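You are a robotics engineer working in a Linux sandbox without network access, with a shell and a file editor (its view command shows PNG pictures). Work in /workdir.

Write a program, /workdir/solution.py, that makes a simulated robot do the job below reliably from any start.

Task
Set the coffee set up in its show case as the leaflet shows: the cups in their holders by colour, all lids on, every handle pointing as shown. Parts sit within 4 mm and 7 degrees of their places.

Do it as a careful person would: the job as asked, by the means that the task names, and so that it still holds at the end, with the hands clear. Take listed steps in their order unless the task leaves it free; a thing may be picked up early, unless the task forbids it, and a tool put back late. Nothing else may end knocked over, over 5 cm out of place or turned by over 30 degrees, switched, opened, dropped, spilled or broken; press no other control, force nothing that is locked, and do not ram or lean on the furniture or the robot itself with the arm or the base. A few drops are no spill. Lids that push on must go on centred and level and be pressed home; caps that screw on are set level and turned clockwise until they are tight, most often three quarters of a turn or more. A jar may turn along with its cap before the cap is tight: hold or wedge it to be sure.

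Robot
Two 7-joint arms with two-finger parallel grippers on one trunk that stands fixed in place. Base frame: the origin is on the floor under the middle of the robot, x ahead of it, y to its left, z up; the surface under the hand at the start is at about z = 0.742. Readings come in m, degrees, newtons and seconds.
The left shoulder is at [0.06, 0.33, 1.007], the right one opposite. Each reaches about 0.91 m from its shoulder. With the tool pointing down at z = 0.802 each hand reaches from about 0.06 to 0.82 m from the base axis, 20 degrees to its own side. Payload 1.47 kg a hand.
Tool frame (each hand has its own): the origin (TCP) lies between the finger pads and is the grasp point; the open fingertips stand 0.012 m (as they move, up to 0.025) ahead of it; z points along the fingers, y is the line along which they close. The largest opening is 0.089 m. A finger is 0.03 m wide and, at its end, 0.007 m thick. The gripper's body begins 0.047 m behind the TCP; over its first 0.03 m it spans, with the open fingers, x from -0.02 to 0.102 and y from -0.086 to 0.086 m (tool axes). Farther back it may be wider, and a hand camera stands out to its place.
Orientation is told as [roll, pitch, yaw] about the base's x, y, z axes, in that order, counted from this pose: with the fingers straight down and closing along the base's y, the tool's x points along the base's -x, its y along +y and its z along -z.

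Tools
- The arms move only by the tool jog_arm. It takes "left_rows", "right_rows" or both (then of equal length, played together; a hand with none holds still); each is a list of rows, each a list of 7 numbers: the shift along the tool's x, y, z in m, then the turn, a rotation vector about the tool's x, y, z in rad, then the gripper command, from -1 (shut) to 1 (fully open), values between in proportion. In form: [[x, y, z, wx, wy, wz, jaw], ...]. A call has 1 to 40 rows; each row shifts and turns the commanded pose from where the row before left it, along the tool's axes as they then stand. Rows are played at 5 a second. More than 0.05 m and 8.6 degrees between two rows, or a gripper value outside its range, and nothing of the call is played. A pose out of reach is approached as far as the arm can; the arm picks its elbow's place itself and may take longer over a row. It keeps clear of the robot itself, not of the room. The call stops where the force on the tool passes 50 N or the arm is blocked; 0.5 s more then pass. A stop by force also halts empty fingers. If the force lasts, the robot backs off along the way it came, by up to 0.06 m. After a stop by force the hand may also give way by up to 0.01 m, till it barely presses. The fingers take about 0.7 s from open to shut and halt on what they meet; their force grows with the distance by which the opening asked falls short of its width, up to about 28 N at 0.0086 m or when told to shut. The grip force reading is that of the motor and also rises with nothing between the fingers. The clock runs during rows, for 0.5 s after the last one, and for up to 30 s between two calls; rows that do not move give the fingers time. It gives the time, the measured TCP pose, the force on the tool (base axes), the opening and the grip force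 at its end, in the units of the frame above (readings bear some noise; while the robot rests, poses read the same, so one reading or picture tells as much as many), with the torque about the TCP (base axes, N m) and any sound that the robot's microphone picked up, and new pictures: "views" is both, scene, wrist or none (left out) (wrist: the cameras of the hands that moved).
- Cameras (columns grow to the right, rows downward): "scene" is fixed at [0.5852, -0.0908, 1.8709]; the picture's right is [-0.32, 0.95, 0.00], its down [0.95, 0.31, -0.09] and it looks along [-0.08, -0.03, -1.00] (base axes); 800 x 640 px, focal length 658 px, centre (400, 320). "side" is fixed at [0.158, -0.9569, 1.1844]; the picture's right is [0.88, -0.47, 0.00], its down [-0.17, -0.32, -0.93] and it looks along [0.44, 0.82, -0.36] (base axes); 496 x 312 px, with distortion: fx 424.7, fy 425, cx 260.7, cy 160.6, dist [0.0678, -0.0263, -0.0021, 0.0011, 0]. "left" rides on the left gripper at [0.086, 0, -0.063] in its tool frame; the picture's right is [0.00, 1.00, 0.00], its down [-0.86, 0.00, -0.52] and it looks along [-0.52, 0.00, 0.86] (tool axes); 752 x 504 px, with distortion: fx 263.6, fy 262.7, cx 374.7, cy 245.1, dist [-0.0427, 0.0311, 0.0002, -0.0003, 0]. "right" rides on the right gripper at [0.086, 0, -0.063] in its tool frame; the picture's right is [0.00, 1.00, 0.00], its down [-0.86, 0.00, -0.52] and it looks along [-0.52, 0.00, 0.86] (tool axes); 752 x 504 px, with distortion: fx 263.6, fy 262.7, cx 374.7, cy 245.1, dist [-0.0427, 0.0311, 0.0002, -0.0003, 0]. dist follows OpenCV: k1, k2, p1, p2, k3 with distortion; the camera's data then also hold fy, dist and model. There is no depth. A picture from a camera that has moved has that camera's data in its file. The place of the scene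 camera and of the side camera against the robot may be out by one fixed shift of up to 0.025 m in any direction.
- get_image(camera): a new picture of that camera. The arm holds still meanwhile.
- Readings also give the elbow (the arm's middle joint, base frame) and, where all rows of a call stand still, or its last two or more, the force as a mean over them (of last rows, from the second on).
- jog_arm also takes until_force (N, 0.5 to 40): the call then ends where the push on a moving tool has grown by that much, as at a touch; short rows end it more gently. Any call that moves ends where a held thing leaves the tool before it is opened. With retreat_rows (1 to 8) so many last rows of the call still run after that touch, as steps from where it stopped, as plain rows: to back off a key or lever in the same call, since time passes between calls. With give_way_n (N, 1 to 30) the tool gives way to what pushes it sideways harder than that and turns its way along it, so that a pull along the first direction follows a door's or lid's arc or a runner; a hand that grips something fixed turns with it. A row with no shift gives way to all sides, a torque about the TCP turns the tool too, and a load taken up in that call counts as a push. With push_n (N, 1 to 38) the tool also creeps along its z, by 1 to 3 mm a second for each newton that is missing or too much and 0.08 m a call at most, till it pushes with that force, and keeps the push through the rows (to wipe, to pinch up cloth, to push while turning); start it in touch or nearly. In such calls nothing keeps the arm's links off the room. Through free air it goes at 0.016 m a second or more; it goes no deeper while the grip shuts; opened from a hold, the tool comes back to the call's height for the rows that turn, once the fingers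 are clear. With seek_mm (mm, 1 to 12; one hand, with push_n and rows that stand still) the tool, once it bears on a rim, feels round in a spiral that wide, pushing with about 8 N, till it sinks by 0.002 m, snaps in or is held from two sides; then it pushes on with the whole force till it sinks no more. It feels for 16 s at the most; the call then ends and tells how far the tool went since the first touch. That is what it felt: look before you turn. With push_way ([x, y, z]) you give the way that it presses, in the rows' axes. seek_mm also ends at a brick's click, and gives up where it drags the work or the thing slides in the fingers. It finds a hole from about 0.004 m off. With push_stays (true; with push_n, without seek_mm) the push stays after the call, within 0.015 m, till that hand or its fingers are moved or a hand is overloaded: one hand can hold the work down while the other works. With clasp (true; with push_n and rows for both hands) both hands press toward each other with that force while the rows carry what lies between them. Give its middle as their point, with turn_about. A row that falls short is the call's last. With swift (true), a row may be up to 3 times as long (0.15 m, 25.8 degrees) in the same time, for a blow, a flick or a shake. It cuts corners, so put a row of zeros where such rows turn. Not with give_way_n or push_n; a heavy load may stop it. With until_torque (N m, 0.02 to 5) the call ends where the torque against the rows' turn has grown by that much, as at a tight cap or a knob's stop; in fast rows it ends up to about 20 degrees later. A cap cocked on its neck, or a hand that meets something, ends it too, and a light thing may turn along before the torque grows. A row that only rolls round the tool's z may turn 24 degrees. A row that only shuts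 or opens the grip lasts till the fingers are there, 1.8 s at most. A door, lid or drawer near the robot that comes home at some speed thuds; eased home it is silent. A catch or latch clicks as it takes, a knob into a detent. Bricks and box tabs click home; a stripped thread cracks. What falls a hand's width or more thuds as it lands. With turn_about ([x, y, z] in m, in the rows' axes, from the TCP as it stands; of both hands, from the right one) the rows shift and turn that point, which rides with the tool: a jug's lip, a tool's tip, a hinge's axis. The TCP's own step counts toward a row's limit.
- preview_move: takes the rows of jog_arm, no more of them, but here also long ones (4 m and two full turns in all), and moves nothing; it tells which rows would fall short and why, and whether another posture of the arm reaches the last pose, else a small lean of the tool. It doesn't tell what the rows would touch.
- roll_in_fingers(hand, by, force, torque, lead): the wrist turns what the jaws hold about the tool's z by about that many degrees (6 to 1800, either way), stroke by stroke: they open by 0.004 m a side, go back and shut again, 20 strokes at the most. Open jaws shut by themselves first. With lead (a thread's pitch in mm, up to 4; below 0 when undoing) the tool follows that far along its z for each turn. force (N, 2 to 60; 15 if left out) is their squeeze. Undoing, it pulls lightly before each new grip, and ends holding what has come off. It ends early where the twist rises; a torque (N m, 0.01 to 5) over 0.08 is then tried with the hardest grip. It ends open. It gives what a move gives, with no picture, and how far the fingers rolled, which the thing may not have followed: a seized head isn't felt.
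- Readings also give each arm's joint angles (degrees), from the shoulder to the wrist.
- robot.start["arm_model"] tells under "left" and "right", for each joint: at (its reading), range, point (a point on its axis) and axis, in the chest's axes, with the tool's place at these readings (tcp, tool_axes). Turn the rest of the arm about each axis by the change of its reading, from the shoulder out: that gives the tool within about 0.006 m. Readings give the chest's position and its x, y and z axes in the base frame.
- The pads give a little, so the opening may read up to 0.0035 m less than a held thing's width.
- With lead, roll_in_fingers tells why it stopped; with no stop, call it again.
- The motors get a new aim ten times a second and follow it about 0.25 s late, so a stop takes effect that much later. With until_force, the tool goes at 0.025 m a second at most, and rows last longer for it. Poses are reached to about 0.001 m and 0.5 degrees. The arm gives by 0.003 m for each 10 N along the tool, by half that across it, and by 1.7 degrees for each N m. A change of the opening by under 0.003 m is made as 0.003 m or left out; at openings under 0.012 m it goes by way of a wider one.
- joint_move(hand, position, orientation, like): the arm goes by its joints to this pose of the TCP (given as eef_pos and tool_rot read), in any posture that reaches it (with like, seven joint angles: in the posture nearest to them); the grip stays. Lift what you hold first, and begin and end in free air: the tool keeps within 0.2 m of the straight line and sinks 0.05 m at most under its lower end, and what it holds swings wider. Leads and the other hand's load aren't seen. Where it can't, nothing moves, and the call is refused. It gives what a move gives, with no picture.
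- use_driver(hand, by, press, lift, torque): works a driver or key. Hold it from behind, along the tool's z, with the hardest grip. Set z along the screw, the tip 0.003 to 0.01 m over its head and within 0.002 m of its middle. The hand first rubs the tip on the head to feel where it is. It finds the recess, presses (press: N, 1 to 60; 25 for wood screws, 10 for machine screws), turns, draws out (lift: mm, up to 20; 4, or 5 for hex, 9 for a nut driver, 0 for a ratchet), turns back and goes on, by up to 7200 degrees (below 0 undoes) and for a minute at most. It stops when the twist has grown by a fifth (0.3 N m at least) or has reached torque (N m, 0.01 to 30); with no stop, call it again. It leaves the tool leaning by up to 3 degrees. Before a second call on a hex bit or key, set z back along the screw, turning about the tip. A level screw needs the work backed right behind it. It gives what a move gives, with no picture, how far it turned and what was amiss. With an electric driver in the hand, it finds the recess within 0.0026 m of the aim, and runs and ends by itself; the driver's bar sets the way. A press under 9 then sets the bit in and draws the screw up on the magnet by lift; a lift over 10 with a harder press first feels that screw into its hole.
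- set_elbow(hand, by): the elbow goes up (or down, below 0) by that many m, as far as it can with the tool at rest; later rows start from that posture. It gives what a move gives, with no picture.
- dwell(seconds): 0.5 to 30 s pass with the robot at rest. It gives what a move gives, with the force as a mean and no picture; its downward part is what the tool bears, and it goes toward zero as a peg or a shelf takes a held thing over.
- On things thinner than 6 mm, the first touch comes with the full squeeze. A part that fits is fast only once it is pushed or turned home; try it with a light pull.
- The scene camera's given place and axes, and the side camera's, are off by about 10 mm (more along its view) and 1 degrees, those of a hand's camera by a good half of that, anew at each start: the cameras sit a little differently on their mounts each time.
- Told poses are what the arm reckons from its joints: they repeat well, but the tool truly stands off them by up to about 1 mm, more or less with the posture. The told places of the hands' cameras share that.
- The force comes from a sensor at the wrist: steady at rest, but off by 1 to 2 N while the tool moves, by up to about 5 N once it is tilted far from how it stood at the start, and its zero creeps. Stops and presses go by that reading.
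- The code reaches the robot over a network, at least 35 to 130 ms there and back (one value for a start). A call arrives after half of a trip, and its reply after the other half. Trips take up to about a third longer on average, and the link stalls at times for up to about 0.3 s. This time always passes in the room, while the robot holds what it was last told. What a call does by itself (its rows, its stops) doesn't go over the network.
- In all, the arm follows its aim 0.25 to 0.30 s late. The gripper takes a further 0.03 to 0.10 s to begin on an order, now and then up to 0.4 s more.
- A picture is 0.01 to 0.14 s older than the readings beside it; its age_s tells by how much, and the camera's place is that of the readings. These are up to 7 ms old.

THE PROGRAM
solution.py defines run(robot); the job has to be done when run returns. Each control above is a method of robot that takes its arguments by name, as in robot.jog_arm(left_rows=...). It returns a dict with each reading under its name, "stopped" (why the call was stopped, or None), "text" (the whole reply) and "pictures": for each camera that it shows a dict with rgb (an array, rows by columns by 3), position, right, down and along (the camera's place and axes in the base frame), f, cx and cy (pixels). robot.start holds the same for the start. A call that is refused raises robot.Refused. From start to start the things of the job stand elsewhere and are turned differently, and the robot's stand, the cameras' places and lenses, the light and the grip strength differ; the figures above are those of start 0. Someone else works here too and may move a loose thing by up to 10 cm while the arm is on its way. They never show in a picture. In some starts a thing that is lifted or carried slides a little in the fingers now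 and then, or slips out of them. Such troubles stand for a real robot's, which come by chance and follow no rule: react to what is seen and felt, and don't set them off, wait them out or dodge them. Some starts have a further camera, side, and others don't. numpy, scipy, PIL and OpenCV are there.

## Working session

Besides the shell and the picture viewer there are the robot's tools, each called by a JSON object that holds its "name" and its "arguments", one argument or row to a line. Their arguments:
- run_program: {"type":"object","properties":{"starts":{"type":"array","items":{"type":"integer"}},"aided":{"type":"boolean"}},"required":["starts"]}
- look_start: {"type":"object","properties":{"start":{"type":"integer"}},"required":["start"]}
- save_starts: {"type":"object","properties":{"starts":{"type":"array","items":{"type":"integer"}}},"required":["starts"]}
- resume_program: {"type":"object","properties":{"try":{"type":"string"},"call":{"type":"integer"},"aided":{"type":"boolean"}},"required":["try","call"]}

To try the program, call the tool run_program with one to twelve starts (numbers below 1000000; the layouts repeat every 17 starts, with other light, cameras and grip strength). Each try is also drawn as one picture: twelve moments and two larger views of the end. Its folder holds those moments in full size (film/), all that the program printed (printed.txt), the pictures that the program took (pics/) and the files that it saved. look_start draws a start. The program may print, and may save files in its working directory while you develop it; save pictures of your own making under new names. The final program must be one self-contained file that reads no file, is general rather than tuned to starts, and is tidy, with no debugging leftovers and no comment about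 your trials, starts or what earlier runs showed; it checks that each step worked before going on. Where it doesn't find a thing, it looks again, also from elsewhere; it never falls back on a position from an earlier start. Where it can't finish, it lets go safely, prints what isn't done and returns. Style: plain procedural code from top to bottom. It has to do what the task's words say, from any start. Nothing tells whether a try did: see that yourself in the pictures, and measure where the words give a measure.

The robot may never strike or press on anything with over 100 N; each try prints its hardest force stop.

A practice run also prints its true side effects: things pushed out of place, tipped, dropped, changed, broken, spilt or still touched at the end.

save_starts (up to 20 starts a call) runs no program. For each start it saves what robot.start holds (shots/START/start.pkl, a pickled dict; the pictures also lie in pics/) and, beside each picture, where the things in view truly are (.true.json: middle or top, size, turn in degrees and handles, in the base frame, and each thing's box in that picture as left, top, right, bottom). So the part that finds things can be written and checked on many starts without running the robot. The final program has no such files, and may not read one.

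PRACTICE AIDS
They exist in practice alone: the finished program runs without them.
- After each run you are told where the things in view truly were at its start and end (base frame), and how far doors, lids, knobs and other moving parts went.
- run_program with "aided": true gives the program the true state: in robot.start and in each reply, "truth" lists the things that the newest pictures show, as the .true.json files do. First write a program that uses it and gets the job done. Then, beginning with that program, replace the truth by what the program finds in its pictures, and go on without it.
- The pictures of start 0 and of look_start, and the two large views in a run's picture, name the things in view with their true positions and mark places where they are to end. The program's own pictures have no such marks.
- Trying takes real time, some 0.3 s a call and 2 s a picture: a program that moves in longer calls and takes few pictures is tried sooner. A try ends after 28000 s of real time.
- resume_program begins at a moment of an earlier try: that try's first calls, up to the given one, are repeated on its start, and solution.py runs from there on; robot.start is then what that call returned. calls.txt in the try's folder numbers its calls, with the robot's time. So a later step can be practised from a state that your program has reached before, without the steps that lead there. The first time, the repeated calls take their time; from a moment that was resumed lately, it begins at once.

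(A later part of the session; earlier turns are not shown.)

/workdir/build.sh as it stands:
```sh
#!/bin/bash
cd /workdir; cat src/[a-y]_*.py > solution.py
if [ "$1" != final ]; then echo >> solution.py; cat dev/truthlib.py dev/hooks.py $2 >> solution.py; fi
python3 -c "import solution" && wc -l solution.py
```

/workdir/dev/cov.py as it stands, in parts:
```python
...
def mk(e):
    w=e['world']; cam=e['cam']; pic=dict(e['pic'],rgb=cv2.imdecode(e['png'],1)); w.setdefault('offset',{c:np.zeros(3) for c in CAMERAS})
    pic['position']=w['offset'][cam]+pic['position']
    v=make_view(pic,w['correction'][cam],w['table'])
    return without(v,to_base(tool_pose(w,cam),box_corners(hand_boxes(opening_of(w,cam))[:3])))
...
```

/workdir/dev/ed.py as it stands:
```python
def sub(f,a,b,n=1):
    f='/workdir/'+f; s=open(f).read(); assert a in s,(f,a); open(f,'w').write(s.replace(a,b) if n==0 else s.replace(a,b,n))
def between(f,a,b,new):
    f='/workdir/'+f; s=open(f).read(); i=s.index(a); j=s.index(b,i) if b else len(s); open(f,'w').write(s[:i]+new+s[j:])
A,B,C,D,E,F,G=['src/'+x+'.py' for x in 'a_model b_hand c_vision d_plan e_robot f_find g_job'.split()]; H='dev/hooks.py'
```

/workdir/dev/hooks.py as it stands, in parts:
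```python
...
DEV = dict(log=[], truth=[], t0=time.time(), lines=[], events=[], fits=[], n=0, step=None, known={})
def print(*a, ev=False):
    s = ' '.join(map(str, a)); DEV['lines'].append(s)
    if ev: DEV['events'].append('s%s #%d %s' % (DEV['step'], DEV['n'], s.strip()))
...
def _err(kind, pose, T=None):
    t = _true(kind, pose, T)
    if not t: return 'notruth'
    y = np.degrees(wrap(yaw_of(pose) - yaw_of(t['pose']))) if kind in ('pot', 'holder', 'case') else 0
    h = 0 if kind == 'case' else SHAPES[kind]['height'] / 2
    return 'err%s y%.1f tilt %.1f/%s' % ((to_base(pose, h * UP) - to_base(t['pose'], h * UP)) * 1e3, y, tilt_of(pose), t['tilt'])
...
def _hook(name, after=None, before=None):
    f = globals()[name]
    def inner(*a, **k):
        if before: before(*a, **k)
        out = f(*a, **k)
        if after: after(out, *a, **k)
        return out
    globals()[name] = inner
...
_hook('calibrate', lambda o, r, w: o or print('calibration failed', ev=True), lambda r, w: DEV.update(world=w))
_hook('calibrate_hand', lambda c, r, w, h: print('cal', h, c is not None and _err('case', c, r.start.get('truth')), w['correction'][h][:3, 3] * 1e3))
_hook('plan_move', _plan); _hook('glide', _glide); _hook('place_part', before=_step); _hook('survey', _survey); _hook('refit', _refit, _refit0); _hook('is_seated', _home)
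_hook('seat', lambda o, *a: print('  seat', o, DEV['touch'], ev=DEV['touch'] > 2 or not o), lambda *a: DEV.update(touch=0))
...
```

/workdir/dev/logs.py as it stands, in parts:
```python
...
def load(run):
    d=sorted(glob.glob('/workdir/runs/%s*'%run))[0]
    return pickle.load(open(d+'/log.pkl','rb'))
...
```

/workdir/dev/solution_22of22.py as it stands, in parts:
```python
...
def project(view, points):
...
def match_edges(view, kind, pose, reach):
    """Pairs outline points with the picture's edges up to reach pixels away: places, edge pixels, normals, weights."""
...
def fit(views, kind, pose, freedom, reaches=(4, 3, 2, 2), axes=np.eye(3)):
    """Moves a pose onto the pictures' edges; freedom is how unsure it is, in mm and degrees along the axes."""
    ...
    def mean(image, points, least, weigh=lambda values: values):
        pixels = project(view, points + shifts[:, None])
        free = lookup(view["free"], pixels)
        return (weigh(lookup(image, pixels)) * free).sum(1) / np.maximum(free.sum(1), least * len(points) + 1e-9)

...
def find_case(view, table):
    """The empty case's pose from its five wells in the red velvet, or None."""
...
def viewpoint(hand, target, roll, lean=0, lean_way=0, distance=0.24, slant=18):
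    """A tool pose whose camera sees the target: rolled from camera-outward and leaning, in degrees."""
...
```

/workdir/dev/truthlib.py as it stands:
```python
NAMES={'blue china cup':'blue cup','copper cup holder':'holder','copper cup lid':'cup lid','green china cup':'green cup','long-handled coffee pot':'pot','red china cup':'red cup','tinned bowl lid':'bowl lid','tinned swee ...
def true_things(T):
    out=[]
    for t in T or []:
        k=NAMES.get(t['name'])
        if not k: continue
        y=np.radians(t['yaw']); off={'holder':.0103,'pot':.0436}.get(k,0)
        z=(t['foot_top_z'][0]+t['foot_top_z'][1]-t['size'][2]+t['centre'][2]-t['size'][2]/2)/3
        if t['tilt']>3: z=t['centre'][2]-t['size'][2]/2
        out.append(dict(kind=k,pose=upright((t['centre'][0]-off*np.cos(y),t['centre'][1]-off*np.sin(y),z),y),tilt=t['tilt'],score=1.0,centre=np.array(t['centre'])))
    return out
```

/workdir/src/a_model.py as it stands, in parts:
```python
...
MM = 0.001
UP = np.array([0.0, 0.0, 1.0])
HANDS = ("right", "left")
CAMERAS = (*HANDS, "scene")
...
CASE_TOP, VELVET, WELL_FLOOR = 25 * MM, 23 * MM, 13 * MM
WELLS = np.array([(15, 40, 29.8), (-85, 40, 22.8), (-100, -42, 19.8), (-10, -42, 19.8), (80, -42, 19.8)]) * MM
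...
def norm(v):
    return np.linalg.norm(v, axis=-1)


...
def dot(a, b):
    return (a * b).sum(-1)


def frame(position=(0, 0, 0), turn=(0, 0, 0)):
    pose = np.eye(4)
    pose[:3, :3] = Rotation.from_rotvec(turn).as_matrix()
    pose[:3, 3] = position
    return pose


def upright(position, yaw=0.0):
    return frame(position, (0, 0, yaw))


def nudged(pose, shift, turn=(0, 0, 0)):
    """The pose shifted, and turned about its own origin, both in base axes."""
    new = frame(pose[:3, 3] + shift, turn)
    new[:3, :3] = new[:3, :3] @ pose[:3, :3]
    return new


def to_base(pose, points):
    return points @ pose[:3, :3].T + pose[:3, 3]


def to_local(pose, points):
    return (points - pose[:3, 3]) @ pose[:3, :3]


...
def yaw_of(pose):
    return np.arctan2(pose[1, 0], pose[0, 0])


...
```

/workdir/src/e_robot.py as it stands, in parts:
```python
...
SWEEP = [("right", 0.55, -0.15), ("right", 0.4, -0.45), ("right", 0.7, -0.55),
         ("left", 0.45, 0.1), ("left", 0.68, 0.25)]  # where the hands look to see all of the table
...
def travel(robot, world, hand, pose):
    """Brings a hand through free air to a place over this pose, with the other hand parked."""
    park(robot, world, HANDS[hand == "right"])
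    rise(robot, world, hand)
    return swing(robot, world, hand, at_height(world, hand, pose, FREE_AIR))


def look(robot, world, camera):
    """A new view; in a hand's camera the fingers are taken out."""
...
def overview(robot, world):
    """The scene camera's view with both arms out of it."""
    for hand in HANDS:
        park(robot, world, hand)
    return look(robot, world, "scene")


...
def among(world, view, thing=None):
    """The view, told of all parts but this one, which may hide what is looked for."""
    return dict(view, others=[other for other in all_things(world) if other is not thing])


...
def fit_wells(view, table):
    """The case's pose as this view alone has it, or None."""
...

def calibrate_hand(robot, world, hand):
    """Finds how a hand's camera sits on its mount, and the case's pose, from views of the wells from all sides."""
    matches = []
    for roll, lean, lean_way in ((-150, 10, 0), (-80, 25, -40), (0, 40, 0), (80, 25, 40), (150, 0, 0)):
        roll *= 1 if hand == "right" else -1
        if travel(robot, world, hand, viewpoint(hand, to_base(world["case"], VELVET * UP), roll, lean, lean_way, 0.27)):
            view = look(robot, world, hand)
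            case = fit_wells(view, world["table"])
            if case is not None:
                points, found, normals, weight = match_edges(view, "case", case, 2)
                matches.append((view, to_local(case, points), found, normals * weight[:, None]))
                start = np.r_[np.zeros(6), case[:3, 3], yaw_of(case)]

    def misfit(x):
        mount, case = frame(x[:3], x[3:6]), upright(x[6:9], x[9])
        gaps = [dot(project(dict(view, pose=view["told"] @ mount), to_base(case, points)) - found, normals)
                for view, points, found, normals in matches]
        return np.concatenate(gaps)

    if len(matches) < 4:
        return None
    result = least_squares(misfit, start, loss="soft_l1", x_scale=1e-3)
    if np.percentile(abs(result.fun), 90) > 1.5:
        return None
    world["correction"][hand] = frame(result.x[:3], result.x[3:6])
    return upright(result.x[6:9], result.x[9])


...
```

```bash
cd /workdir && cat > dev/joint.py <<'EOF'
exec(open('/workdir/dev/cov.py').read().split('def aligned')[0])
def job(p):
    cv2.setNumThreads(1)
    L=pickle.load(open(p,'rb')); C=[t for e in L for t in true_things(e['truth']) if t['kind']=='case']
    if not C: return None
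    t=C[-1]['pose']; M={h:[] for h in HANDS}
    for e in L:
        if e['by']=='calibrate_hand':
            v=mk(e); c=fit_wells(v,e['world']['table'])
            if c is not None:
                pts,f,n,w=match_edges(v,'case',c,2); M[e['cam']].append((v,to_local(c,pts),f,n*w[:,None]))
    c0=[e for e in L if e['by']=='calibrate_hand'][0]['world']['case']
    out=[]
    for shared in (0,1):
        def misfit(x):
            g=[]
            for i,(h,own) in enumerate(zip(HANDS,x[2:].reshape(2,3,3))):
                m,c=frame(own[0],own[1]),upright(own[2],x[0 if shared else i])
                g+=[dot(project(dict(v,pose=v['told']@m),to_base(c,pts))-f,n) for v,pts,f,n in M[h]]
            return np.concatenate(g)
        r=least_squares(misfit,np.r_[yaw_of(c0),yaw_of(c0),np.tile(np.r_[np.zeros(6),c0[:3,3]],2)],loss='soft_l1',x_scale=1e-3)
        own=dict(zip(HANDS,r.x[2:].reshape(2,3,3))); E=[]
        for e in L:
            if e['by'] in ('see_grip','check_on') and e['step']<6 and e['cam']=='right':
                h=e['cam']; e['world']['correction'][h]=frame(*own[h][:2]); e['world']['offset']={c:np.zeros(3) for c in CAMERAS}
                if e['by']!='see_grip': continue
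                v=among(e['world'],mk(e)); c=upright(own[h][2],r.x[0]); c2=fit([v],'case',c,(2,2,0,0,0,.5),(8,5,3,2,2))
                E.append(norm((to_base(c2,WELLS*(1,1,0))-to_base(upright(own[h][2],yaw_of(t)),WELLS*(1,1,0)))[:,:2]).max()*1e3)
        out+=[np.degrees(r.x[0]-yaw_of(t)),np.percentile(abs(r.fun),90),np.median(E) if E else 0]
    return p.split('/')[-2],np.array(out)
if __name__=='__main__':
    R=[r for r in Pool(2).map(job,sorted(glob.glob('/workdir/runs/02[23]*/log.pkl')+glob.glob('/workdir/runs/01[036]*/log.pkl'))) if r]
    for r in R: print(*r)
    A=np.array([r[1] for r in R]); print(np.sqrt((A**2).mean(0)).round(2).tolist(),abs(A).max(0))
EOF
OMP_NUM_THREADS=1 python3 dev/joint.py
```

```text
010_start2 [-0.3  0.7  1.3  0.   0.7  0.5]
010_start3 [-0.5  0.8  1.6  0.4  0.8  1.3]
010_start4 [ 0.   1.   0.7 -0.2  1.   0.9]
013_start6 [-0.7  0.7  2.9 -0.   0.7  1.6]
013_start7 [-0.7  0.8  2.4 -0.1  0.8  0.6]
016_start12 [-0.6  0.8  1.4 -0.2  0.8  0.6]
016_start15 [-1.1  0.9  3.3 -0.5  0.9  1.8]
016_start16 [-1.1  0.7  2.8 -0.6  0.7  1.6]
022_start107 [ 0.   1.   0.7 -0.1  1.   0.8]
022_start108 [-0.4  0.7  1.2 -0.2  0.7  0.9]
022_start110 [0.4 1.1 0.6 0.6 1.1 1.1]
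022_start116 [0.1 0.8 0.5 0.5 0.8 0.8]
022_start730051 [-1.1  0.8  3.9  0.1  0.8  0.5]
023_start730051 [-0.9  0.8  3.3  0.1  0.8  0.6]
[0.67, 0.84, 2.21, 0.33, 0.84, 1.07] [1.1 1.1 3.9 0.6 1.1 1.8]
```

```bash
cd /workdir && cat > /tmp/e.py <<'EOF'
exec(open('dev/ed.py').read())
between(E,'def calibrate_hand(',None,'''def sight_wells(robot, world, hand):
    """Views of the wells from all sides, each with points of the case, their edge pixels and weighted normals."""
    sightings, middle = [], to_base(world["case"], VELVET * UP)
    for roll, lean, lean_way in ((-150, 10, 0), (-80, 25, -40), (0, 40, 0), (80, 25, 40), (150, 0, 0)):
        roll *= 1 if hand == "right" else -1
        if travel(robot, world, hand, viewpoint(hand, middle, roll, lean, lean_way, 0.27)):
            view = look(robot, world, hand)
            case = fit_wells(view, world["table"])
            if case is not None:
                points, found, normals, weight = match_edges(view, "case", case, 2)
                sightings.append((view, to_local(case, points), found, normals * weight[:, None]))
    return sightings


def sighting_gaps(unknowns, sightings):
    """The misfit in pixels, given the case's yaw and, by hand, the mount's shift and turn and the case's place."""
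    gaps = []
    for hand, (shift, turn, place) in zip(HANDS, unknowns[1:].reshape(2, 3, 3)):
        for view, points, found, normals in sightings[hand]:
            view = dict(view, pose=view["told"] @ frame(shift, turn))
            gaps.append(dot(project(view, to_base(upright(place, unknowns[0]), points)) - found, normals))
    return np.concatenate(gaps)


def calibrate_hands(robot, world):
    """Finds the case's pose, how the hands' cameras sit and how the arms' reckonings differ; True if all fits."""
    sightings = {hand: sight_wells(robot, world, hand) for hand in HANDS[::-1]}
    if min(map(len, sightings.values())) < 4:
        return False
    guess = np.r_[yaw_of(world["case"]), np.tile(np.r_[np.zeros(6), world["case"][:3, 3]], 2)]
    result = least_squares(sighting_gaps, guess, loss="soft_l1", x_scale=1e-3, args=[sightings])
    if np.percentile(abs(result.fun), 90) > 2:
        return False
    shifts, turns, places = result.x[1:].reshape(2, 3, 3).transpose(1, 0, 2)
    world["case"] = upright(places.mean(0), result.x[0])
    for hand, shift, turn, offset in zip(HANDS, shifts, turns, places.mean(0) - places):
        world["correction"][hand] = frame(shift, turn)
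        world["offset"][hand] += offset
        world["aim"][hand] = nudged(world["aim"][hand], offset)
    return True


def calibrate(robot, world):
    """Finds the case and makes all cameras and both arms agree on it; True if that worked and the case stood still."""
    world["case"] = first = find_case(overview(robot, world), world["table"])
    for hand, x, y in SWEEP:
        pose = viewpoint(hand, np.array([x, y, world["table"]]), 0, 10, distance=0.42)
        if world["case"] is None and travel(robot, world, hand, pose):
            world["case"] = find_case(look(robot, world, hand), world["table"])
    if world["case"] is None or not calibrate_hands(robot, world):
        return False
    view = overview(robot, world)
    last, case = find_case(view, world["table"]), fit_wells(view, world["table"])
    if case is None or (first is not None and norm((last - first)[:3, 3]) > 5 * MM):
        return False
    world["correction"]["scene"] = np.linalg.inv(view["told"]) @ world["case"] @ np.linalg.inv(case) @ view["pose"]
    world.update(table=world["case"][2, 3], backdrop=view["tone"])
    return True
''')
sub(E,'''    if np.percentile(abs(result.fun), 90) > 2:
        return False
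    shifts, turns, places = result.x[1:].reshape(2, 3, 3).transpose(1, 0, 2)
''','''    shifts, turns, places = result.x[1:].reshape(2, 3, 3).transpose(1, 0, 2)
    if np.percentile(abs(result.fun), 90) > 2 or norm(places[0] - places[1]) > 10 * MM:
        return False
''')
between(H,"_hook('calibrate_hand'","_hook('plan_move'","""_hook('calibrate_hands', lambda c, r, w: print('cal', c, _err('case', w['case'], r.start.get('truth')), w['offset']['left'] * 1e3, ev=True))\n""")
EOF
python3 /tmp/e.py; ./build.sh; awk 'length>120{print FILENAME": "FNR}' src/*.py
```

```text
1647 solution.py
```

{"name": "run_program", "arguments": {
  "starts": [730051,107,15],
  "aided": true
}}

```text
start 730051: the program ran to its end; ended at 820 s after 484 calls; force stops 0; side effects: none; picture: runs/024_start730051/film.png
truly, at the start (base frame, m): copper cup holder middle [0.401, -0.038, 0.756], turned 58.0 degrees; blue china cup middle [0.714, -0.472, 0.753], turned -75.0 degrees; copper cup lid middle [0.401, -0.43, 0.753], turned 69.0 degrees; copper cup holder middle [0.652, -0.006, 0.756], turned 83.0 degrees; red china cup middle [0.472, -0.332, 0.753], turned 91.0 degrees; copper cup lid middle [0.626, -0.51, 0.753], turned -62.0 degrees; copper cup holder middle [0.766, 0.006, 0.756], turned -179.0 degrees; green china cup middle [0.634, -0.417, 0.753], turned -6.0 degrees; copper cup lid middle [0.717, -0.554, 0.753], turned -115.0 degrees; tinned sweet bowl middle [0.377, 0.064, 0.756], turned -123.0 degrees; tinned bowl lid middle [0.425, -0.588, 0.753], turned -17.0 degrees; long-handled coffee pot middle [0.636, 0.134, 0.779], turned 116.0 degrees; velvet-lined show case middle [0.658, -0.211, 0.746], turned -92.0 degrees
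truly, at the end (base frame, m): copper cup holder middle [0.612, -0.3, 0.768], turned -91.0 degrees; blue china cup middle [0.619, -0.108, 0.779], turned -47.0 degrees; copper cup lid middle [0.619, -0.109, 0.813], turned 97.0 degrees; copper cup holder middle [0.615, -0.21, 0.768], turned -91.0 degrees; red china cup middle [0.616, -0.2, 0.779], turned 104.0 degrees; copper cup lid middle [0.617, -0.2, 0.813], turned -35.0 degrees; copper cup holder middle [0.619, -0.119, 0.768], turned -92.0 degrees; green china cup middle [0.613, -0.289, 0.779], turned 7.0 degrees; copper cup lid middle [0.614, -0.289, 0.813], turned -87.0 degrees; tinned sweet bowl middle [0.701, -0.127, 0.768], turned -154.0 degrees; tinned bowl lid middle [0.701, -0.127, 0.805], turned 41.0 degrees; long-handled coffee pot middle [0.697, -0.271, 0.791], turned -92.0 degrees
sNone #34 cal True err[-0.3 -0.4 -0.1] y-0.1 tilt 0.0/0 [ 0.5 -0.1  0.6]
s2 #97 survey weak [('bowl lid', 0.54)] 10 of 10
s2 #106 hunt bowl lid [ 704.1 -176.6  763.1] None
s2 #115 hunt bowl lid [ 700.4 -127.2  763.1] None
s6 #245 glide fail take [1.7 0.5 7.9] [-12.6, 50.4, 0.5, 70.9, -0.5, 57.9, -116.9]
s6 #245 take False 0.0576
s6 #248 survey moved [('blue cup', 50)]
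s9 #352 STOP glide in row 9 (right hand): the held thing left the tool; the com
s9 #357 survey moved [('cup lid', 91)]
s9 #371 STOP glide in row 8 (right hand): the held thing left the tool; the com
s9 #376 survey moved [('cup lid', 67)]
s9 #386 hunt cup lid [ 470.9 -285.7  753.1] ('s0.85', 'err[ 0.2 -0.2  0.1] y0.0 tilt 0.0/0')
The coffee set is in its case. END 1.1/0/y0 0.5/0 0.5/0 1.0/0/y0 1.3/0/y1 1.2/0/y1 1.7/0 0.6/0 0.6/0 0.8/0 0.8/0 0.9/0 real 570

start 107: the program ran to its end; ended at 709 s after 446 calls; force stops 0; side effects: none; picture: runs/024_start107/film.png
truly, at the start (base frame, m): copper cup holder middle [0.464, -0.098, 0.762], turned -159.0 degrees; blue china cup middle [0.761, -0.413, 0.76], turned -153.0 degrees; copper cup lid middle [0.383, -0.431, 0.76], turned -102.0 degrees; copper cup holder middle [0.646, 0.016, 0.762], turned 91.0 degrees; red china cup middle [0.378, -0.356, 0.76], turned -13.0 degrees; copper cup lid middle [0.643, -0.59, 0.76], turned 164.0 degrees; copper cup holder middle [0.794, 0.045, 0.762], turned 102.0 degrees; green china cup middle [0.584, -0.437, 0.76], turned 144.0 degrees; copper cup lid middle [0.721, -0.495, 0.76], turned -60.0 degrees; tinned sweet bowl middle [0.554, 0.084, 0.763], turned 62.0 degrees; tinned bowl lid middle [0.494, -0.674, 0.76], turned -159.0 degrees; long-handled coffee pot middle [0.632, 0.183, 0.786], turned -166.0 degrees; velvet-lined show case middle [0.642, -0.224, 0.753], turned -94.0 degrees
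truly, at the end (base frame, m): copper cup holder middle [0.592, -0.311, 0.774], turned -94.0 degrees; blue china cup middle [0.607, -0.121, 0.786], turned -129.0 degrees; copper cup lid middle [0.608, -0.12, 0.82], turned -62.0 degrees; copper cup holder middle [0.6, -0.221, 0.774], turned -93.0 degrees; red china cup middle [0.6, -0.209, 0.786], turned -2.0 degrees; copper cup lid middle [0.594, -0.301, 0.82], turned -171.0 degrees; copper cup holder middle [0.606, -0.131, 0.774], turned -94.0 degrees; green china cup middle [0.593, -0.301, 0.786], turned 155.0 degrees; copper cup lid middle [0.6, -0.21, 0.82], turned -35.0 degrees; tinned sweet bowl middle [0.689, -0.142, 0.775], turned 44.0 degrees; tinned bowl lid middle [0.689, -0.143, 0.812], turned -104.0 degrees; long-handled coffee pot middle [0.677, -0.286, 0.798], turned -94.0 degrees
sNone #34 cal True err[-1.4 -0.1 -0.1] y-0.2 tilt 0.0/0 [-0.6 -0.3 -1.6]
s3 #148 survey moved [('holder', 128)]
s10 #371 take False 0.0099
s10 #374 survey moved [('cup lid', 88)]
The coffee set is in its case. END 1.1/0/y0 1.2/0 1.5/0 0.7/0/y0 0.5/0/y1 1.8/0/y0 0.4/0 2.2/0 1.5/0 1.6/0 1.4/0 0.6/0 real 482

start 15: the program ran to its end; ended at 714 s after 452 calls; force stops 0; side effects: none; picture: runs/024_start15/film.png
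truly, at the start (base frame, m): copper cup holder middle [0.527, -0.041, 0.767], turned -137.0 degrees; blue china cup middle [0.729, -0.519, 0.765], turned -1.0 degrees; copper cup lid middle [0.448, -0.478, 0.765], turned 97.0 degrees; copper cup holder middle [0.662, -0.081, 0.767], turned -173.0 degrees; red china cup middle [0.539, -0.511, 0.765], turned -85.0 degrees; copper cup lid middle [0.619, -0.625, 0.765], turned 60.0 degrees; copper cup holder middle [0.813, -0.072, 0.767], turned 99.0 degrees; green china cup middle [0.615, -0.541, 0.765], turned -162.0 degrees; copper cup lid middle [0.743, -0.665, 0.765], turned -75.0 degrees; tinned sweet bowl middle [0.629, 0.113, 0.768], turned 166.0 degrees; tinned bowl lid middle [0.38, -0.651, 0.765], turned 4.0 degrees; long-handled coffee pot middle [0.77, 0.099, 0.791], turned -32.0 degrees; velvet-lined show case middle [0.666, -0.314, 0.758], turned -95.0 degrees
truly, at the end (base frame, m): copper cup holder middle [0.633, -0.221, 0.779], turned -96.0 degrees; blue china cup middle [0.634, -0.211, 0.791], turned 24.0 degrees; copper cup lid middle [0.634, -0.211, 0.825], turned 136.0 degrees; copper cup holder middle [0.624, -0.311, 0.779], turned -96.0 degrees; red china cup middle [0.626, -0.301, 0.791], turned -61.0 degrees; copper cup lid middle [0.626, -0.3, 0.825], turned 85.0 degrees; copper cup holder middle [0.616, -0.401, 0.779], turned -96.0 degrees; green china cup middle [0.617, -0.39, 0.791], turned -152.0 degrees; copper cup lid middle [0.618, -0.39, 0.825], turned -50.0 degrees; tinned sweet bowl middle [0.713, -0.233, 0.78], turned 131.0 degrees; tinned bowl lid middle [0.714, -0.233, 0.817], turned 58.0 degrees; long-handled coffee pot middle [0.701, -0.377, 0.803], turned -95.0 degrees
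sNone #34 cal True err[-0.1 -0.3  0.6] y-0.5 tilt 0.0/0 [ 0.1 -0.3  0.1]
s0 #58 survey moved [('pot', 134)]
s3 #164 refit #164 see_grip holder True s0.71 moved [ 0.9 -0.9 -3.9] [0. 0. 0.] err[ 1.5 -0.2  0.7] y0.1 tilt 0.2/1
s4 #201 survey moved [('holder', 131)]
The coffee set is in its case. END 1.2/0/y0 0.4/0 0.8/0 1.2/0/y-1 0.4/0/y-1 0.7/0/y-1 1.2/0 1.2/0 0.3/0 1.2/0 1.1/0 0.8/0 real 492
```

```bash
cd /workdir && ./build.sh final; grep -c "DEV\|truth" solution.py; grep -h REVIEW runs/024*/trace.txt
```

```text
1530 solution.py
0
REVIEW [] [1.0, 0.2, 0.1, 0.2]
REVIEW [] [0.5, 0.0, 1.7, 0.2]
REVIEW [] [0.2, 0.5, 0.2, 0.9]
```

{"name": "run_program", "arguments": {
  "starts": [3400,3401,3402,3403,3404,3405,3406,3407,3408,3409,3410,3411]
}}

```text
start 3400: the program ran to its end; ended at 1037 s after 556 calls; force stops 0; side effects: none; picture: runs/025_start3400/film.png
truly, at the start (base frame, m): copper cup holder middle [0.426, -0.118, 0.758], turned 124.0 degrees; blue china cup middle [0.756, -0.317, 0.756], turned -77.0 degrees; copper cup lid middle [0.515, -0.452, 0.756], turned 152.0 degrees; copper cup holder middle [0.64, 0.117, 0.758], turned -97.0 degrees; red china cup middle [0.489, -0.242, 0.756], turned -170.0 degrees; copper cup lid middle [0.612, -0.465, 0.756], turned -72.0 degrees; copper cup holder middle [0.787, 0.127, 0.758], turned -63.0 degrees; green china cup middle [0.616, -0.36, 0.756], turned 116.0 degrees; copper cup lid middle [0.747, -0.524, 0.756], turned 138.0 degrees; tinned sweet bowl middle [0.519, 0.16, 0.759], turned 39.0 degrees; tinned bowl lid middle [0.624, -0.573, 0.756], turned 17.0 degrees; long-handled coffee pot middle [0.661, 0.329, 0.782], turned 170.0 degrees; velvet-lined show case middle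 [0.667, -0.113, 0.749], turned -88.0 degrees
truly, at the end (base frame, m): copper cup holder middle [0.629, -0.205, 0.77], turned -87.0 degrees; blue china cup middle [0.623, -0.016, 0.782], turned -44.0 degrees; copper cup lid middle [0.623, -0.015, 0.816], turned -163.0 degrees; copper cup holder middle [0.625, -0.116, 0.77], turned -88.0 degrees; red china cup middle [0.625, -0.105, 0.782], turned -153.0 degrees; copper cup lid middle [0.625, -0.104, 0.816], turned -40.0 degrees; copper cup holder middle [0.622, -0.026, 0.77], turned -88.0 degrees; green china cup middle [0.629, -0.194, 0.782], turned 133.0 degrees; copper cup lid middle [0.628, -0.194, 0.816], turned 170.0 degrees; tinned sweet bowl middle [0.703, -0.027, 0.771], turned 25.0 degrees; tinned bowl lid middle [0.704, -0.026, 0.808], turned 64.0 degrees; long-handled coffee pot middle [0.709, -0.17, 0.794], turned -88.0 degrees
The bowl slipped out of the fingers.
The coffee set is in its case.

start 3401: the program ran to its end; ended at 838 s after 485 calls; force stops 0; side effects: none; picture: runs/025_start3401/film.png
truly, at the start (base frame, m): copper cup holder middle [0.524, 0.097, 0.764], turned 65.0 degrees; blue china cup middle [0.689, -0.433, 0.762], turned 81.0 degrees; copper cup lid middle [0.31, -0.379, 0.762], turned 5.0 degrees; copper cup holder middle [0.666, 0.071, 0.764], turned 64.0 degrees; red china cup middle [0.45, -0.32, 0.762], turned 66.0 degrees; copper cup lid middle [0.625, -0.525, 0.762], turned 32.0 degrees; copper cup holder middle [0.771, 0.075, 0.764], turned 133.0 degrees; green china cup middle [0.542, -0.385, 0.762], turned 169.0 degrees; copper cup lid middle [0.812, -0.57, 0.762], turned -127.0 degrees; tinned sweet bowl middle [0.503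, 0.282, 0.765], turned -9.0 degrees; tinned bowl lid middle [0.621, -0.717, 0.762], turned 65.0 degrees; long-handled coffee pot middle [0.706, 0.232, 0.787], turned 11.0 degrees; velvet-lined show case middle [0.648, -0.185, 0.755], turned -96.0 degrees
truly, at the end (base frame, m): copper cup holder middle [0.597, -0.269, 0.776], turned -96.0 degrees; blue china cup middle [0.617, -0.081, 0.788], turned 119.0 degrees; copper cup lid middle [0.617, -0.081, 0.822], turned 43.0 degrees; copper cup holder middle [0.606, -0.18, 0.776], turned -96.0 degrees; red china cup middle [0.607, -0.17, 0.788], turned 75.0 degrees; copper cup lid middle [0.607, -0.17, 0.822], turned 71.0 degrees; copper cup holder middle [0.616, -0.092, 0.776], turned -97.0 degrees; green china cup middle [0.598, -0.259, 0.788], turned 178.0 degrees; copper cup lid middle [0.598, -0.259, 0.822], turned -99.0 degrees; tinned sweet bowl middle [0.697, -0.104, 0.777], turned -48.0 degrees; tinned bowl lid middle [0.697, -0.104, 0.814], turned 119.0 degrees; long-handled coffee pot middle [0.682, -0.248, 0.799], turned -96.0 degrees
The bowl slipped out of the fingers.
The holder slipped out of the fingers.
The coffee set is in its case.

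start 3402: the program ran to its end; ended at 730 s after 463 calls; force stops 0; side effects: none; picture: runs/025_start3402/film.png
truly, at the start (base frame, m): copper cup holder middle [0.371, -0.014, 0.76], turned 40.0 degrees; blue china cup middle [0.755, -0.404, 0.757], turned -124.0 degrees; copper cup lid middle [0.445, -0.433, 0.757], turned 24.0 degrees; copper cup holder middle [0.541, 0.086, 0.76], turned 107.0 degrees; red china cup middle [0.423, -0.26, 0.757], turned 162.0 degrees; copper cup lid middle [0.552, -0.377, 0.757], turned -89.0 degrees; copper cup holder middle [0.646, 0.081, 0.76], turned 79.0 degrees; green china cup middle [0.67, -0.411, 0.757], turned 67.0 degrees; copper cup lid middle [0.706, -0.489, 0.757], turned 103.0 degrees; tinned sweet bowl middle [0.455, -0.11, 0.76], turned -101.0 degrees; tinned bowl lid middle [0.553, -0.563, 0.757], turned -31.0 degrees; long-handled coffee pot middle [0.577, 0.244, 0.783], turned 144.0 degrees; velvet-lined show case middle [0.621, -0.136, 0.75], turned -91.0 degrees
truly, at the end (base frame, m): copper cup holder middle [0.577, -0.225, 0.772], turned -91.0 degrees; blue china cup middle [0.58, -0.034, 0.783], turned -94.0 degrees; copper cup lid middle [0.579, -0.124, 0.817], turned 60.0 degrees; copper cup holder middle [0.581, -0.045, 0.772], turned -91.0 degrees; red china cup middle [0.58, -0.124, 0.783], turned 178.0 degrees; copper cup lid middle [0.58, -0.034, 0.817], turned -60.0 degrees; copper cup holder middle [0.579, -0.135, 0.772], turned -91.0 degrees; green china cup middle [0.577, -0.215, 0.783], turned 81.0 degrees; copper cup lid middle [0.578, -0.214, 0.817], turned 134.0 degrees; tinned sweet bowl middle [0.663, -0.05, 0.772], turned -1.0 degrees;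 tinned bowl lid middle [0.663, -0.05, 0.809], turned 13.0 degrees; long-handled coffee pot middle [0.662, -0.194, 0.795], turned -90.0 degrees
The bowl slipped out of the fingers.
The cup lid slipped out of the fingers.
The coffee set is in its case.

start 3403: the program ran to its end; ended at 704 s after 443 calls; force stops 0; side effects: none; picture: runs/025_start3403/film.png
truly, at the start (base frame, m): copper cup holder middle [0.401, -0.038, 0.77], turned 58.0 degrees; blue china cup middle [0.714, -0.472, 0.768], turned -75.0 degrees; copper cup lid middle [0.401, -0.43, 0.768], turned 69.0 degrees; copper cup holder middle [0.652, -0.006, 0.77], turned 83.0 degrees; red china cup middle [0.472, -0.332, 0.768], turned 91.0 degrees; copper cup lid middle [0.626, -0.51, 0.768], turned -62.0 degrees; copper cup holder middle [0.766, 0.006, 0.77], turned -179.0 degrees; green china cup middle [0.634, -0.417, 0.768], turned -6.0 degrees; copper cup lid middle [0.717, -0.554, 0.768], turned -115.0 degrees; tinned sweet bowl middle [0.377, 0.064, 0.771], turned -123.0 degrees; tinned bowl lid middle [0.425, -0.588, 0.768], turned -17.0 degrees; long-handled coffee pot middle [0.636, 0.134, 0.793], turned 116.0 degrees; velvet-lined show case middle [0.658, -0.211, 0.76], turned -92.0 degrees
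truly, at the end (base frame, m): copper cup holder middle [0.614, -0.3, 0.782], turned -91.0 degrees; blue china cup middle [0.618, -0.11, 0.794], turned -46.0 degrees; copper cup lid middle [0.619, -0.111, 0.828], turned 113.0 degrees; copper cup holder middle [0.616, -0.211, 0.782], turned -92.0 degrees; red china cup middle [0.617, -0.201, 0.794], turned 104.0 degrees; copper cup lid middle [0.617, -0.2, 0.828], turned -34.0 degrees; copper cup holder middle [0.619, -0.121, 0.782], turned -92.0 degrees; green china cup middle [0.615, -0.289, 0.794], turned 7.0 degrees; copper cup lid middle [0.615, -0.288, 0.828], turned -87.0 degrees; tinned sweet bowl middle [0.701, -0.128, 0.783], turned -150.0 degrees; tinned bowl lid middle [0.7, -0.128, 0.82], turned 41.0 degrees; long-handled coffee pot middle [0.696, -0.271, 0.805], turned -92.0 degrees
The coffee set is in its case.

start 3404: the program ran to its end; ended at 661 s after 415 calls; force stops 0; side effects: none; picture: runs/025_start3404/film.png
truly, at the start (base frame, m): copper cup holder middle [0.481, -0.128, 0.76], turned -33.0 degrees; blue china cup middle [0.679, -0.514, 0.758], turned -53.0 degrees; copper cup lid middle [0.558, -0.575, 0.758], turned -114.0 degrees; copper cup holder middle [0.626, -0.048, 0.76], turned 107.0 degrees; red china cup middle [0.37, -0.459, 0.758], turned 18.0 degrees; copper cup lid middle [0.689, -0.678, 0.758], turned 149.0 degrees; copper cup holder middle [0.715, -0.084, 0.76], turned 93.0 degrees; green china cup middle [0.584, -0.494, 0.758], turned -15.0 degrees; copper cup lid middle [0.764, -0.596, 0.758], turned 110.0 degrees; tinned sweet bowl middle [0.461, -0.279, 0.761], turned -58.0 degrees; tinned bowl lid middle [0.338, -0.678,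 0.758], turned -134.0 degrees; long-handled coffee pot middle [0.672, 0.076, 0.783], turned -171.0 degrees
truly, at the end (base frame, m): copper cup holder middle [0.573, -0.371, 0.772], turned -96.0 degrees; blue china cup middle [0.592, -0.18, 0.784], turned -13.0 degrees; copper cup lid middle [0.593, -0.18, 0.818], turned -76.0 degrees; copper cup holder middle [0.59, -0.191, 0.772], turned -95.0 degrees; red china cup middle [0.583, -0.27, 0.784], turned 42.0 degrees; copper cup lid middle [0.576, -0.359, 0.818], turned 173.0 degrees; copper cup holder middle [0.583, -0.281, 0.772], turned -94.0 degrees; green china cup middle [0.575, -0.359, 0.784], turned -6.0 degrees; copper cup lid middle [0.583, -0.27, 0.818], turned 136.0 degrees; tinned sweet bowl middle [0.672, -0.205, 0.773], turned -48.0 degrees; tinned bowl lid middle [0.672, -0.205, 0.81], turned -64.0 degrees; long-handled coffee pot middle [0.659, -0.347, 0.795], turned -95.0 degrees
The coffee set is in its case.

start 3405: the program ran to its end; ended at 715 s after 438 calls; force stops 0; side effects: none; picture: runs/025_start3405/film.png
truly, at the start (base frame, m): copper cup holder middle [0.464, -0.098, 0.761], turned -159.0 degrees; blue china cup middle [0.761, -0.413, 0.759], turned -153.0 degrees; copper cup lid middle [0.383, -0.431, 0.759], turned -102.0 degrees; copper cup holder middle [0.646, 0.016, 0.761], turned 91.0 degrees; red china cup middle [0.378, -0.356, 0.759], turned -13.0 degrees; copper cup lid middle [0.643, -0.59, 0.759], turned 164.0 degrees; copper cup holder middle [0.794, 0.045, 0.761], turned 102.0 degrees; green china cup middle [0.584, -0.437, 0.759], turned 144.0 degrees; copper cup lid middle [0.721, -0.495, 0.759], turned -60.0 degrees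; tinned sweet bowl middle [0.554, 0.084, 0.762], turned 62.0 degrees; tinned bowl lid middle [0.494, -0.674, 0.759], turned -159.0 degrees; long-handled coffee pot middle [0.632, 0.183, 0.784], turned -166.0 degrees; velvet-lined show case middle [0.642, -0.224, 0.751], turned -94.0 degrees
truly, at the end (base frame, m): copper cup holder middle [0.594, -0.31, 0.773], turned -94.0 degrees; blue china cup middle [0.608, -0.121, 0.785], turned -112.0 degrees; copper cup lid middle [0.609, -0.121, 0.819], turned -62.0 degrees; copper cup holder middle [0.6, -0.221, 0.773], turned -94.0 degrees; red china cup middle [0.602, -0.211, 0.785], turned -3.0 degrees; copper cup lid middle [0.594, -0.3, 0.819], turned -171.0 degrees; copper cup holder middle [0.607, -0.132, 0.773], turned -94.0 degrees; green china cup middle [0.595, -0.3, 0.785], turned 154.0 degrees; copper cup lid middle [0.602, -0.211, 0.819], turned -35.0 degrees; tinned sweet bowl middle [0.688, -0.142, 0.774], turned 43.0 degrees; tinned bowl lid middle [0.689, -0.142, 0.811], turned -103.0 degrees; long-handled coffee pot middle [0.678, -0.286, 0.796], turned -94.0 degrees
The coffee set is in its case.

start 3406: the program ran to its end; ended at 663 s after 428 calls; force stops 0; side effects: none; picture: runs/025_start3406/film.png
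truly, at the start (base frame, m): copper cup holder middle [0.436, -0.078, 0.757], turned -38.0 degrees; blue china cup middle [0.731, -0.403, 0.755], turned -127.0 degrees; copper cup lid middle [0.327, -0.439, 0.755], turned -2.0 degrees; copper cup holder middle [0.653, 0.074, 0.757], turned 49.0 degrees; red china cup middle [0.449, -0.294, 0.755], turned 30.0 degrees; copper cup lid middle [0.536, -0.489, 0.755], turned 167.0 degrees; copper cup holder middle [0.776, 0.037, 0.757], turned 99.0 degrees; green china cup middle [0.59, -0.4, 0.755], turned -166.0 degrees; copper cup lid middle [0.771, -0.491, 0.755], turned -89.0 degrees; tinned sweet bowl middle [0.56, 0.149, 0.758], turned 153.0 degrees; tinned bowl lid middle [0.645, -0.637, 0.755], turned -104.0 degrees; long-handled coffee pot middle [0.71, 0.229, 0.78], turned -76.0 degrees; velvet-lined show case middle [0.651, -0.172, 0.747], turned -94.0 degrees
truly, at the end (base frame, m): copper cup holder middle [0.601, -0.258, 0.769], turned -95.0 degrees; blue china cup middle [0.617, -0.07, 0.781], turned -101.0 degrees; copper cup lid middle [0.617, -0.069, 0.815], turned 39.0 degrees; copper cup holder middle [0.616, -0.08, 0.769], turned -94.0 degrees; red china cup middle [0.61, -0.159, 0.781], turned 40.0 degrees; copper cup lid middle [0.602, -0.248, 0.815], turned -167.0 degrees; copper cup holder middle [0.609, -0.17, 0.769], turned -94.0 degrees; green china cup middle [0.602, -0.249, 0.781], turned -154.0 degrees; copper cup lid middle [0.61, -0.159, 0.815], turned -64.0 degrees; tinned sweet bowl middle [0.697, -0.09, 0.77], turned 134.0 degrees; tinned bowl lid middle [0.697, -0.091, 0.807], turned -49.0 degrees; long-handled coffee pot middle [0.687, -0.233, 0.792], turned -94.0 degrees
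The coffee set is in its case.

start 3407: the program ran to its end; ended at 698 s after 455 calls; force stops 0; side effects: none; picture: runs/025_start3407/film.png
truly, at the start (base frame, m): copper cup holder middle [0.361, -0.14, 0.766], turned 11.0 degrees; blue china cup middle [0.657, -0.509, 0.764], turned -90.0 degrees; copper cup lid middle [0.402, -0.372, 0.764], turned 15.0 degrees; copper cup holder middle [0.599, 0.049, 0.766], turned 97.0 degrees; red china cup middle [0.495, -0.508, 0.764], turned 5.0 degrees; copper cup lid middle [0.659, -0.439, 0.764], turned -82.0 degrees; copper cup holder middle [0.712, -0.009, 0.766], turned -76.0 degrees; green china cup middle [0.58, -0.425, 0.764], turned -27.0 degrees; copper cup lid middle [0.574, -0.516, 0.764], turned -92.0 degrees; tinned sweet bowl middle [0.442, 0.054, 0.767], turned -132.0 degrees; tinned bowl lid middle [0.519, -0.663, 0.764], turned -39.0 degrees; long-handled coffee pot middle [0.622, 0.23, 0.789], turned -164.0 degrees; velvet-lined show case middle [0.622, -0.226, 0.756], turned -93.0 degrees
truly, at the end (base frame, m): copper cup holder middle [0.576, -0.313, 0.778], turned -93.0 degrees; blue china cup middle [0.586, -0.124, 0.79], turned -48.0 degrees; copper cup lid middle [0.586, -0.123, 0.824], turned 42.0 degrees; copper cup holder middle [0.586, -0.134, 0.778], turned -94.0 degrees; red china cup middle [0.582, -0.213, 0.79], turned 46.0 degrees; copper cup lid middle [0.581, -0.213, 0.824], turned -54.0 degrees; copper cup holder middle [0.581, -0.223, 0.778], turned -94.0 degrees; green china cup middle [0.577, -0.303, 0.79], turned -16.0 degrees; copper cup lid middle [0.576, -0.303, 0.824], turned -65.0 degrees; tinned sweet bowl middle [0.667,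 -0.143, 0.779], turned -165.0 degrees; tinned bowl lid middle [0.668, -0.143, 0.816], turned 18.0 degrees; long-handled coffee pot middle [0.659, -0.286, 0.801], turned -93.0 degrees
The coffee set is in its case.

start 3408: the program ran to its end; ended at 935 s after 490 calls; force stops 0; side effects: none; picture: runs/025_start3408/film.png
truly, at the start (base frame, m): copper cup holder middle [0.669, 0.291, 0.77], turned 106.0 degrees; blue china cup middle [0.85, -0.338, 0.767], turned -173.0 degrees; copper cup lid middle [0.485, -0.364, 0.767], turned -45.0 degrees; copper cup holder middle [0.609, 0.188, 0.77], turned 106.0 degrees; red china cup middle [0.504, -0.258, 0.767], turned 121.0 degrees; copper cup lid middle [0.654, -0.354, 0.767], turned -66.0 degrees; copper cup holder middle [0.829, 0.24, 0.77], turned 113.0 degrees; green china cup middle [0.755, -0.287, 0.767], turned 6.0 degrees; copper cup lid middle [0.741, -0.44, 0.767], turned 61.0 degrees; tinned sweet bowl middle [0.557, 0.392, 0.77], turned 68.0 degrees; tinned bowl lid middle [0.622, -0.48, 0.767], turned -146.0 degrees; long-handled coffee pot middle [0.379, -0.014, 0.793], turned 130.0 degrees; velvet-lined show case middle [0.652, -0.067, 0.76], turned -91.0 degrees
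truly, at the end (base frame, m): copper cup holder middle [0.61, 0.023, 0.782], turned -89.0 degrees; blue china cup middle [0.611, 0.033, 0.793], turned -144.0 degrees; copper cup lid middle [0.609, -0.056, 0.827], turned -16.0 degrees; copper cup holder middle [0.61, -0.157, 0.782], turned -89.0 degrees; red china cup middle [0.61, -0.056, 0.793], turned 135.0 degrees; copper cup lid middle [0.611, 0.033, 0.827], turned -36.0 degrees; copper cup holder middle [0.609, -0.067, 0.782], turned -91.0 degrees; green china cup middle [0.609, -0.147, 0.793], turned 21.0 degrees; copper cup lid middle [0.609, -0.146, 0.827], turned 91.0 degrees; tinned sweet bowl middle [0.692, 0.018, 0.782], turned 38.0 degrees; tinned bowl lid middle [0.692, 0.017, 0.819], turned -102.0 degrees; long-handled coffee pot middle [0.692, -0.126, 0.805], turned -90.0 degrees
The coffee set is in its case.

start 3409: the program ran to its end; ended at 684 s after 430 calls; force stops 0; side effects: none; picture: runs/025_start3409/film.png
truly, at the start (base frame, m): copper cup holder middle [0.525, -0.017, 0.76], turned 29.0 degrees; blue china cup middle [0.779, -0.422, 0.758], turned 159.0 degrees; copper cup lid middle [0.437, -0.457, 0.758], turned 143.0 degrees; copper cup holder middle [0.67, 0.019, 0.76], turned -67.0 degrees; red china cup middle [0.553, -0.419, 0.758], turned -65.0 degrees; copper cup lid middle [0.685, -0.56, 0.758], turned -128.0 degrees; copper cup holder middle [0.771, 0.109, 0.76], turned -8.0 degrees; green china cup middle [0.675, -0.451, 0.758], turned 9.0 degrees; copper cup lid middle [0.885, -0.597, 0.758], turned -83.0 degrees; tinned sweet bowl middle [0.562, 0.125, 0.761], turned -3.0 degrees; tinned bowl lid middle [0.58, -0.638, 0.758],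 turned 166.0 degrees; long-handled coffee pot middle [0.401, 0.045, 0.783], turned 111.0 degrees
truly, at the end (base frame, m): copper cup holder middle [0.647, -0.316, 0.772], turned -85.0 degrees; blue china cup middle [0.631, -0.127, 0.784], turned 179.0 degrees; copper cup lid middle [0.631, -0.126, 0.818], turned 173.0 degrees; copper cup holder middle [0.641, -0.226, 0.772], turned -85.0 degrees; red china cup middle [0.64, -0.216, 0.784], turned -45.0 degrees; copper cup lid middle [0.64, -0.216, 0.818], turned -93.0 degrees; copper cup holder middle [0.632, -0.137, 0.772], turned -86.0 degrees; green china cup middle [0.647, -0.306, 0.784], turned 29.0 degrees; copper cup lid middle [0.647, -0.305, 0.818], turned 39.0 degrees; tinned sweet bowl middle [0.715, -0.133, 0.773], turned -28.0 degrees; tinned bowl lid middle [0.715, -0.133, 0.81], turned -140.0 degrees; long-handled coffee pot middle [0.727, -0.276, 0.795], turned -85.0 degrees
The cup lid slipped out of the fingers.
The coffee set is in its case.

start 3410: the program ran to its end; ended at 647 s after 412 calls; force stops 0; side effects: none; picture: runs/025_start3410/film.png
truly, at the start (base frame, m): copper cup holder middle [0.437, -0.024, 0.763], turned -152.0 degrees; blue china cup middle [0.833, -0.283, 0.761], turned -102.0 degrees; copper cup lid middle [0.633, -0.305, 0.761], turned -127.0 degrees; copper cup holder middle [0.624, 0.179, 0.763], turned 118.0 degrees; red china cup middle [0.419, -0.278, 0.761], turned -10.0 degrees; copper cup lid middle [0.713, -0.381, 0.761], turned 118.0 degrees; copper cup holder middle [0.727, 0.189, 0.763], turned -132.0 degrees; green china cup middle [0.723, -0.287, 0.761], turned 128.0 degrees; copper cup lid middle [0.879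, -0.389, 0.761], turned -169.0 degrees; tinned sweet bowl middle [0.495, -0.175, 0.764], turned 176.0 degrees; tinned bowl lid middle [0.532, -0.446, 0.761], turned 98.0 degrees; long-handled coffee pot middle [0.718, 0.348, 0.786], turned -15.0 degrees
truly, at the end (base frame, m): copper cup holder middle [0.666, -0.167, 0.775], turned -85.0 degrees; blue china cup middle [0.65, 0.022, 0.787], turned -70.0 degrees; copper cup lid middle [0.651, 0.022, 0.821], turned -93.0 degrees; copper cup holder middle [0.659, -0.077, 0.775], turned -85.0 degrees; red china cup middle [0.659, -0.066, 0.787], turned 8.0 degrees; copper cup lid middle [0.659, -0.066, 0.821], turned 152.0 degrees; copper cup holder middle [0.651, 0.012, 0.775], turned -87.0 degrees; green china cup middle [0.666, -0.156, 0.787], turned 148.0 degrees; copper cup lid middle [0.666, -0.156, 0.821], turned -45.0 degrees; tinned sweet bowl middle [0.734, 0.015, 0.776], turned -161.0 degrees; tinned bowl lid middle [0.734, 0.016, 0.813], turned -122.0 degrees; long-handled coffee pot middle [0.745, -0.128, 0.798], turned -85.0 degrees
The coffee set is in its case.

start 3411: the program ran to its end; ended at 662 s after 408 calls; force stops 0; side effects: none; picture: runs/025_start3411/film.png
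truly, at the start (base frame, m): copper cup holder middle [0.471, -0.12, 0.76], turned -2.0 degrees; blue china cup middle [0.763, -0.307, 0.757], turned -148.0 degrees; copper cup lid middle [0.384, -0.428, 0.757], turned -133.0 degrees; copper cup holder middle [0.577, -0.026, 0.76], turned -87.0 degrees; red china cup middle [0.514, -0.447, 0.757], turned 104.0 degrees; copper cup lid middle [0.549, -0.551, 0.757], turned 86.0 degrees; copper cup holder middle [0.747, 0.02, 0.76], turned 79.0 degrees; green china cup middle [0.704, -0.483, 0.757], turned -119.0 degrees; copper cup lid middle [0.676, -0.606, 0.757], turned -140.0 degrees; tinned sweet bowl middle [0.4, 0.011, 0.76], turned 13.0 degrees; tinned bowl lid middle [0.526, -0.686, 0.757], turned -91.0 degrees; long-handled coffee pot middle [0.781, 0.155, 0.783], turned 20.0 degrees; velvet-lined show case middle [0.63, -0.253, 0.75], turned -94.0 degrees
truly, at the end (base frame, m): copper cup holder middle [0.582, -0.341, 0.772], turned -94.0 degrees; blue china cup middle [0.596, -0.15, 0.783], turned -138.0 degrees; copper cup lid middle [0.596, -0.15, 0.817], turned -92.0 degrees; copper cup holder middle [0.589, -0.25, 0.772], turned -94.0 degrees; red china cup middle [0.591, -0.24, 0.783], turned 130.0 degrees; copper cup lid middle [0.59, -0.24, 0.817], turned 127.0 degrees; copper cup holder middle [0.596, -0.161, 0.772], turned -94.0 degrees; green china cup middle [0.583, -0.33, 0.783], turned -108.0 degrees; copper cup lid middle [0.583, -0.329, 0.817], turned -114.0 degrees; tinned sweet bowl middle [0.677, -0.173, 0.772], turned -20.0 degrees; tinned bowl lid middle [0.677, -0.172, 0.809], turned -36.0 degrees; long-handled coffee pot middle [0.666, -0.315, 0.795], turned -94.0 degrees
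The coffee set is in its case.
```

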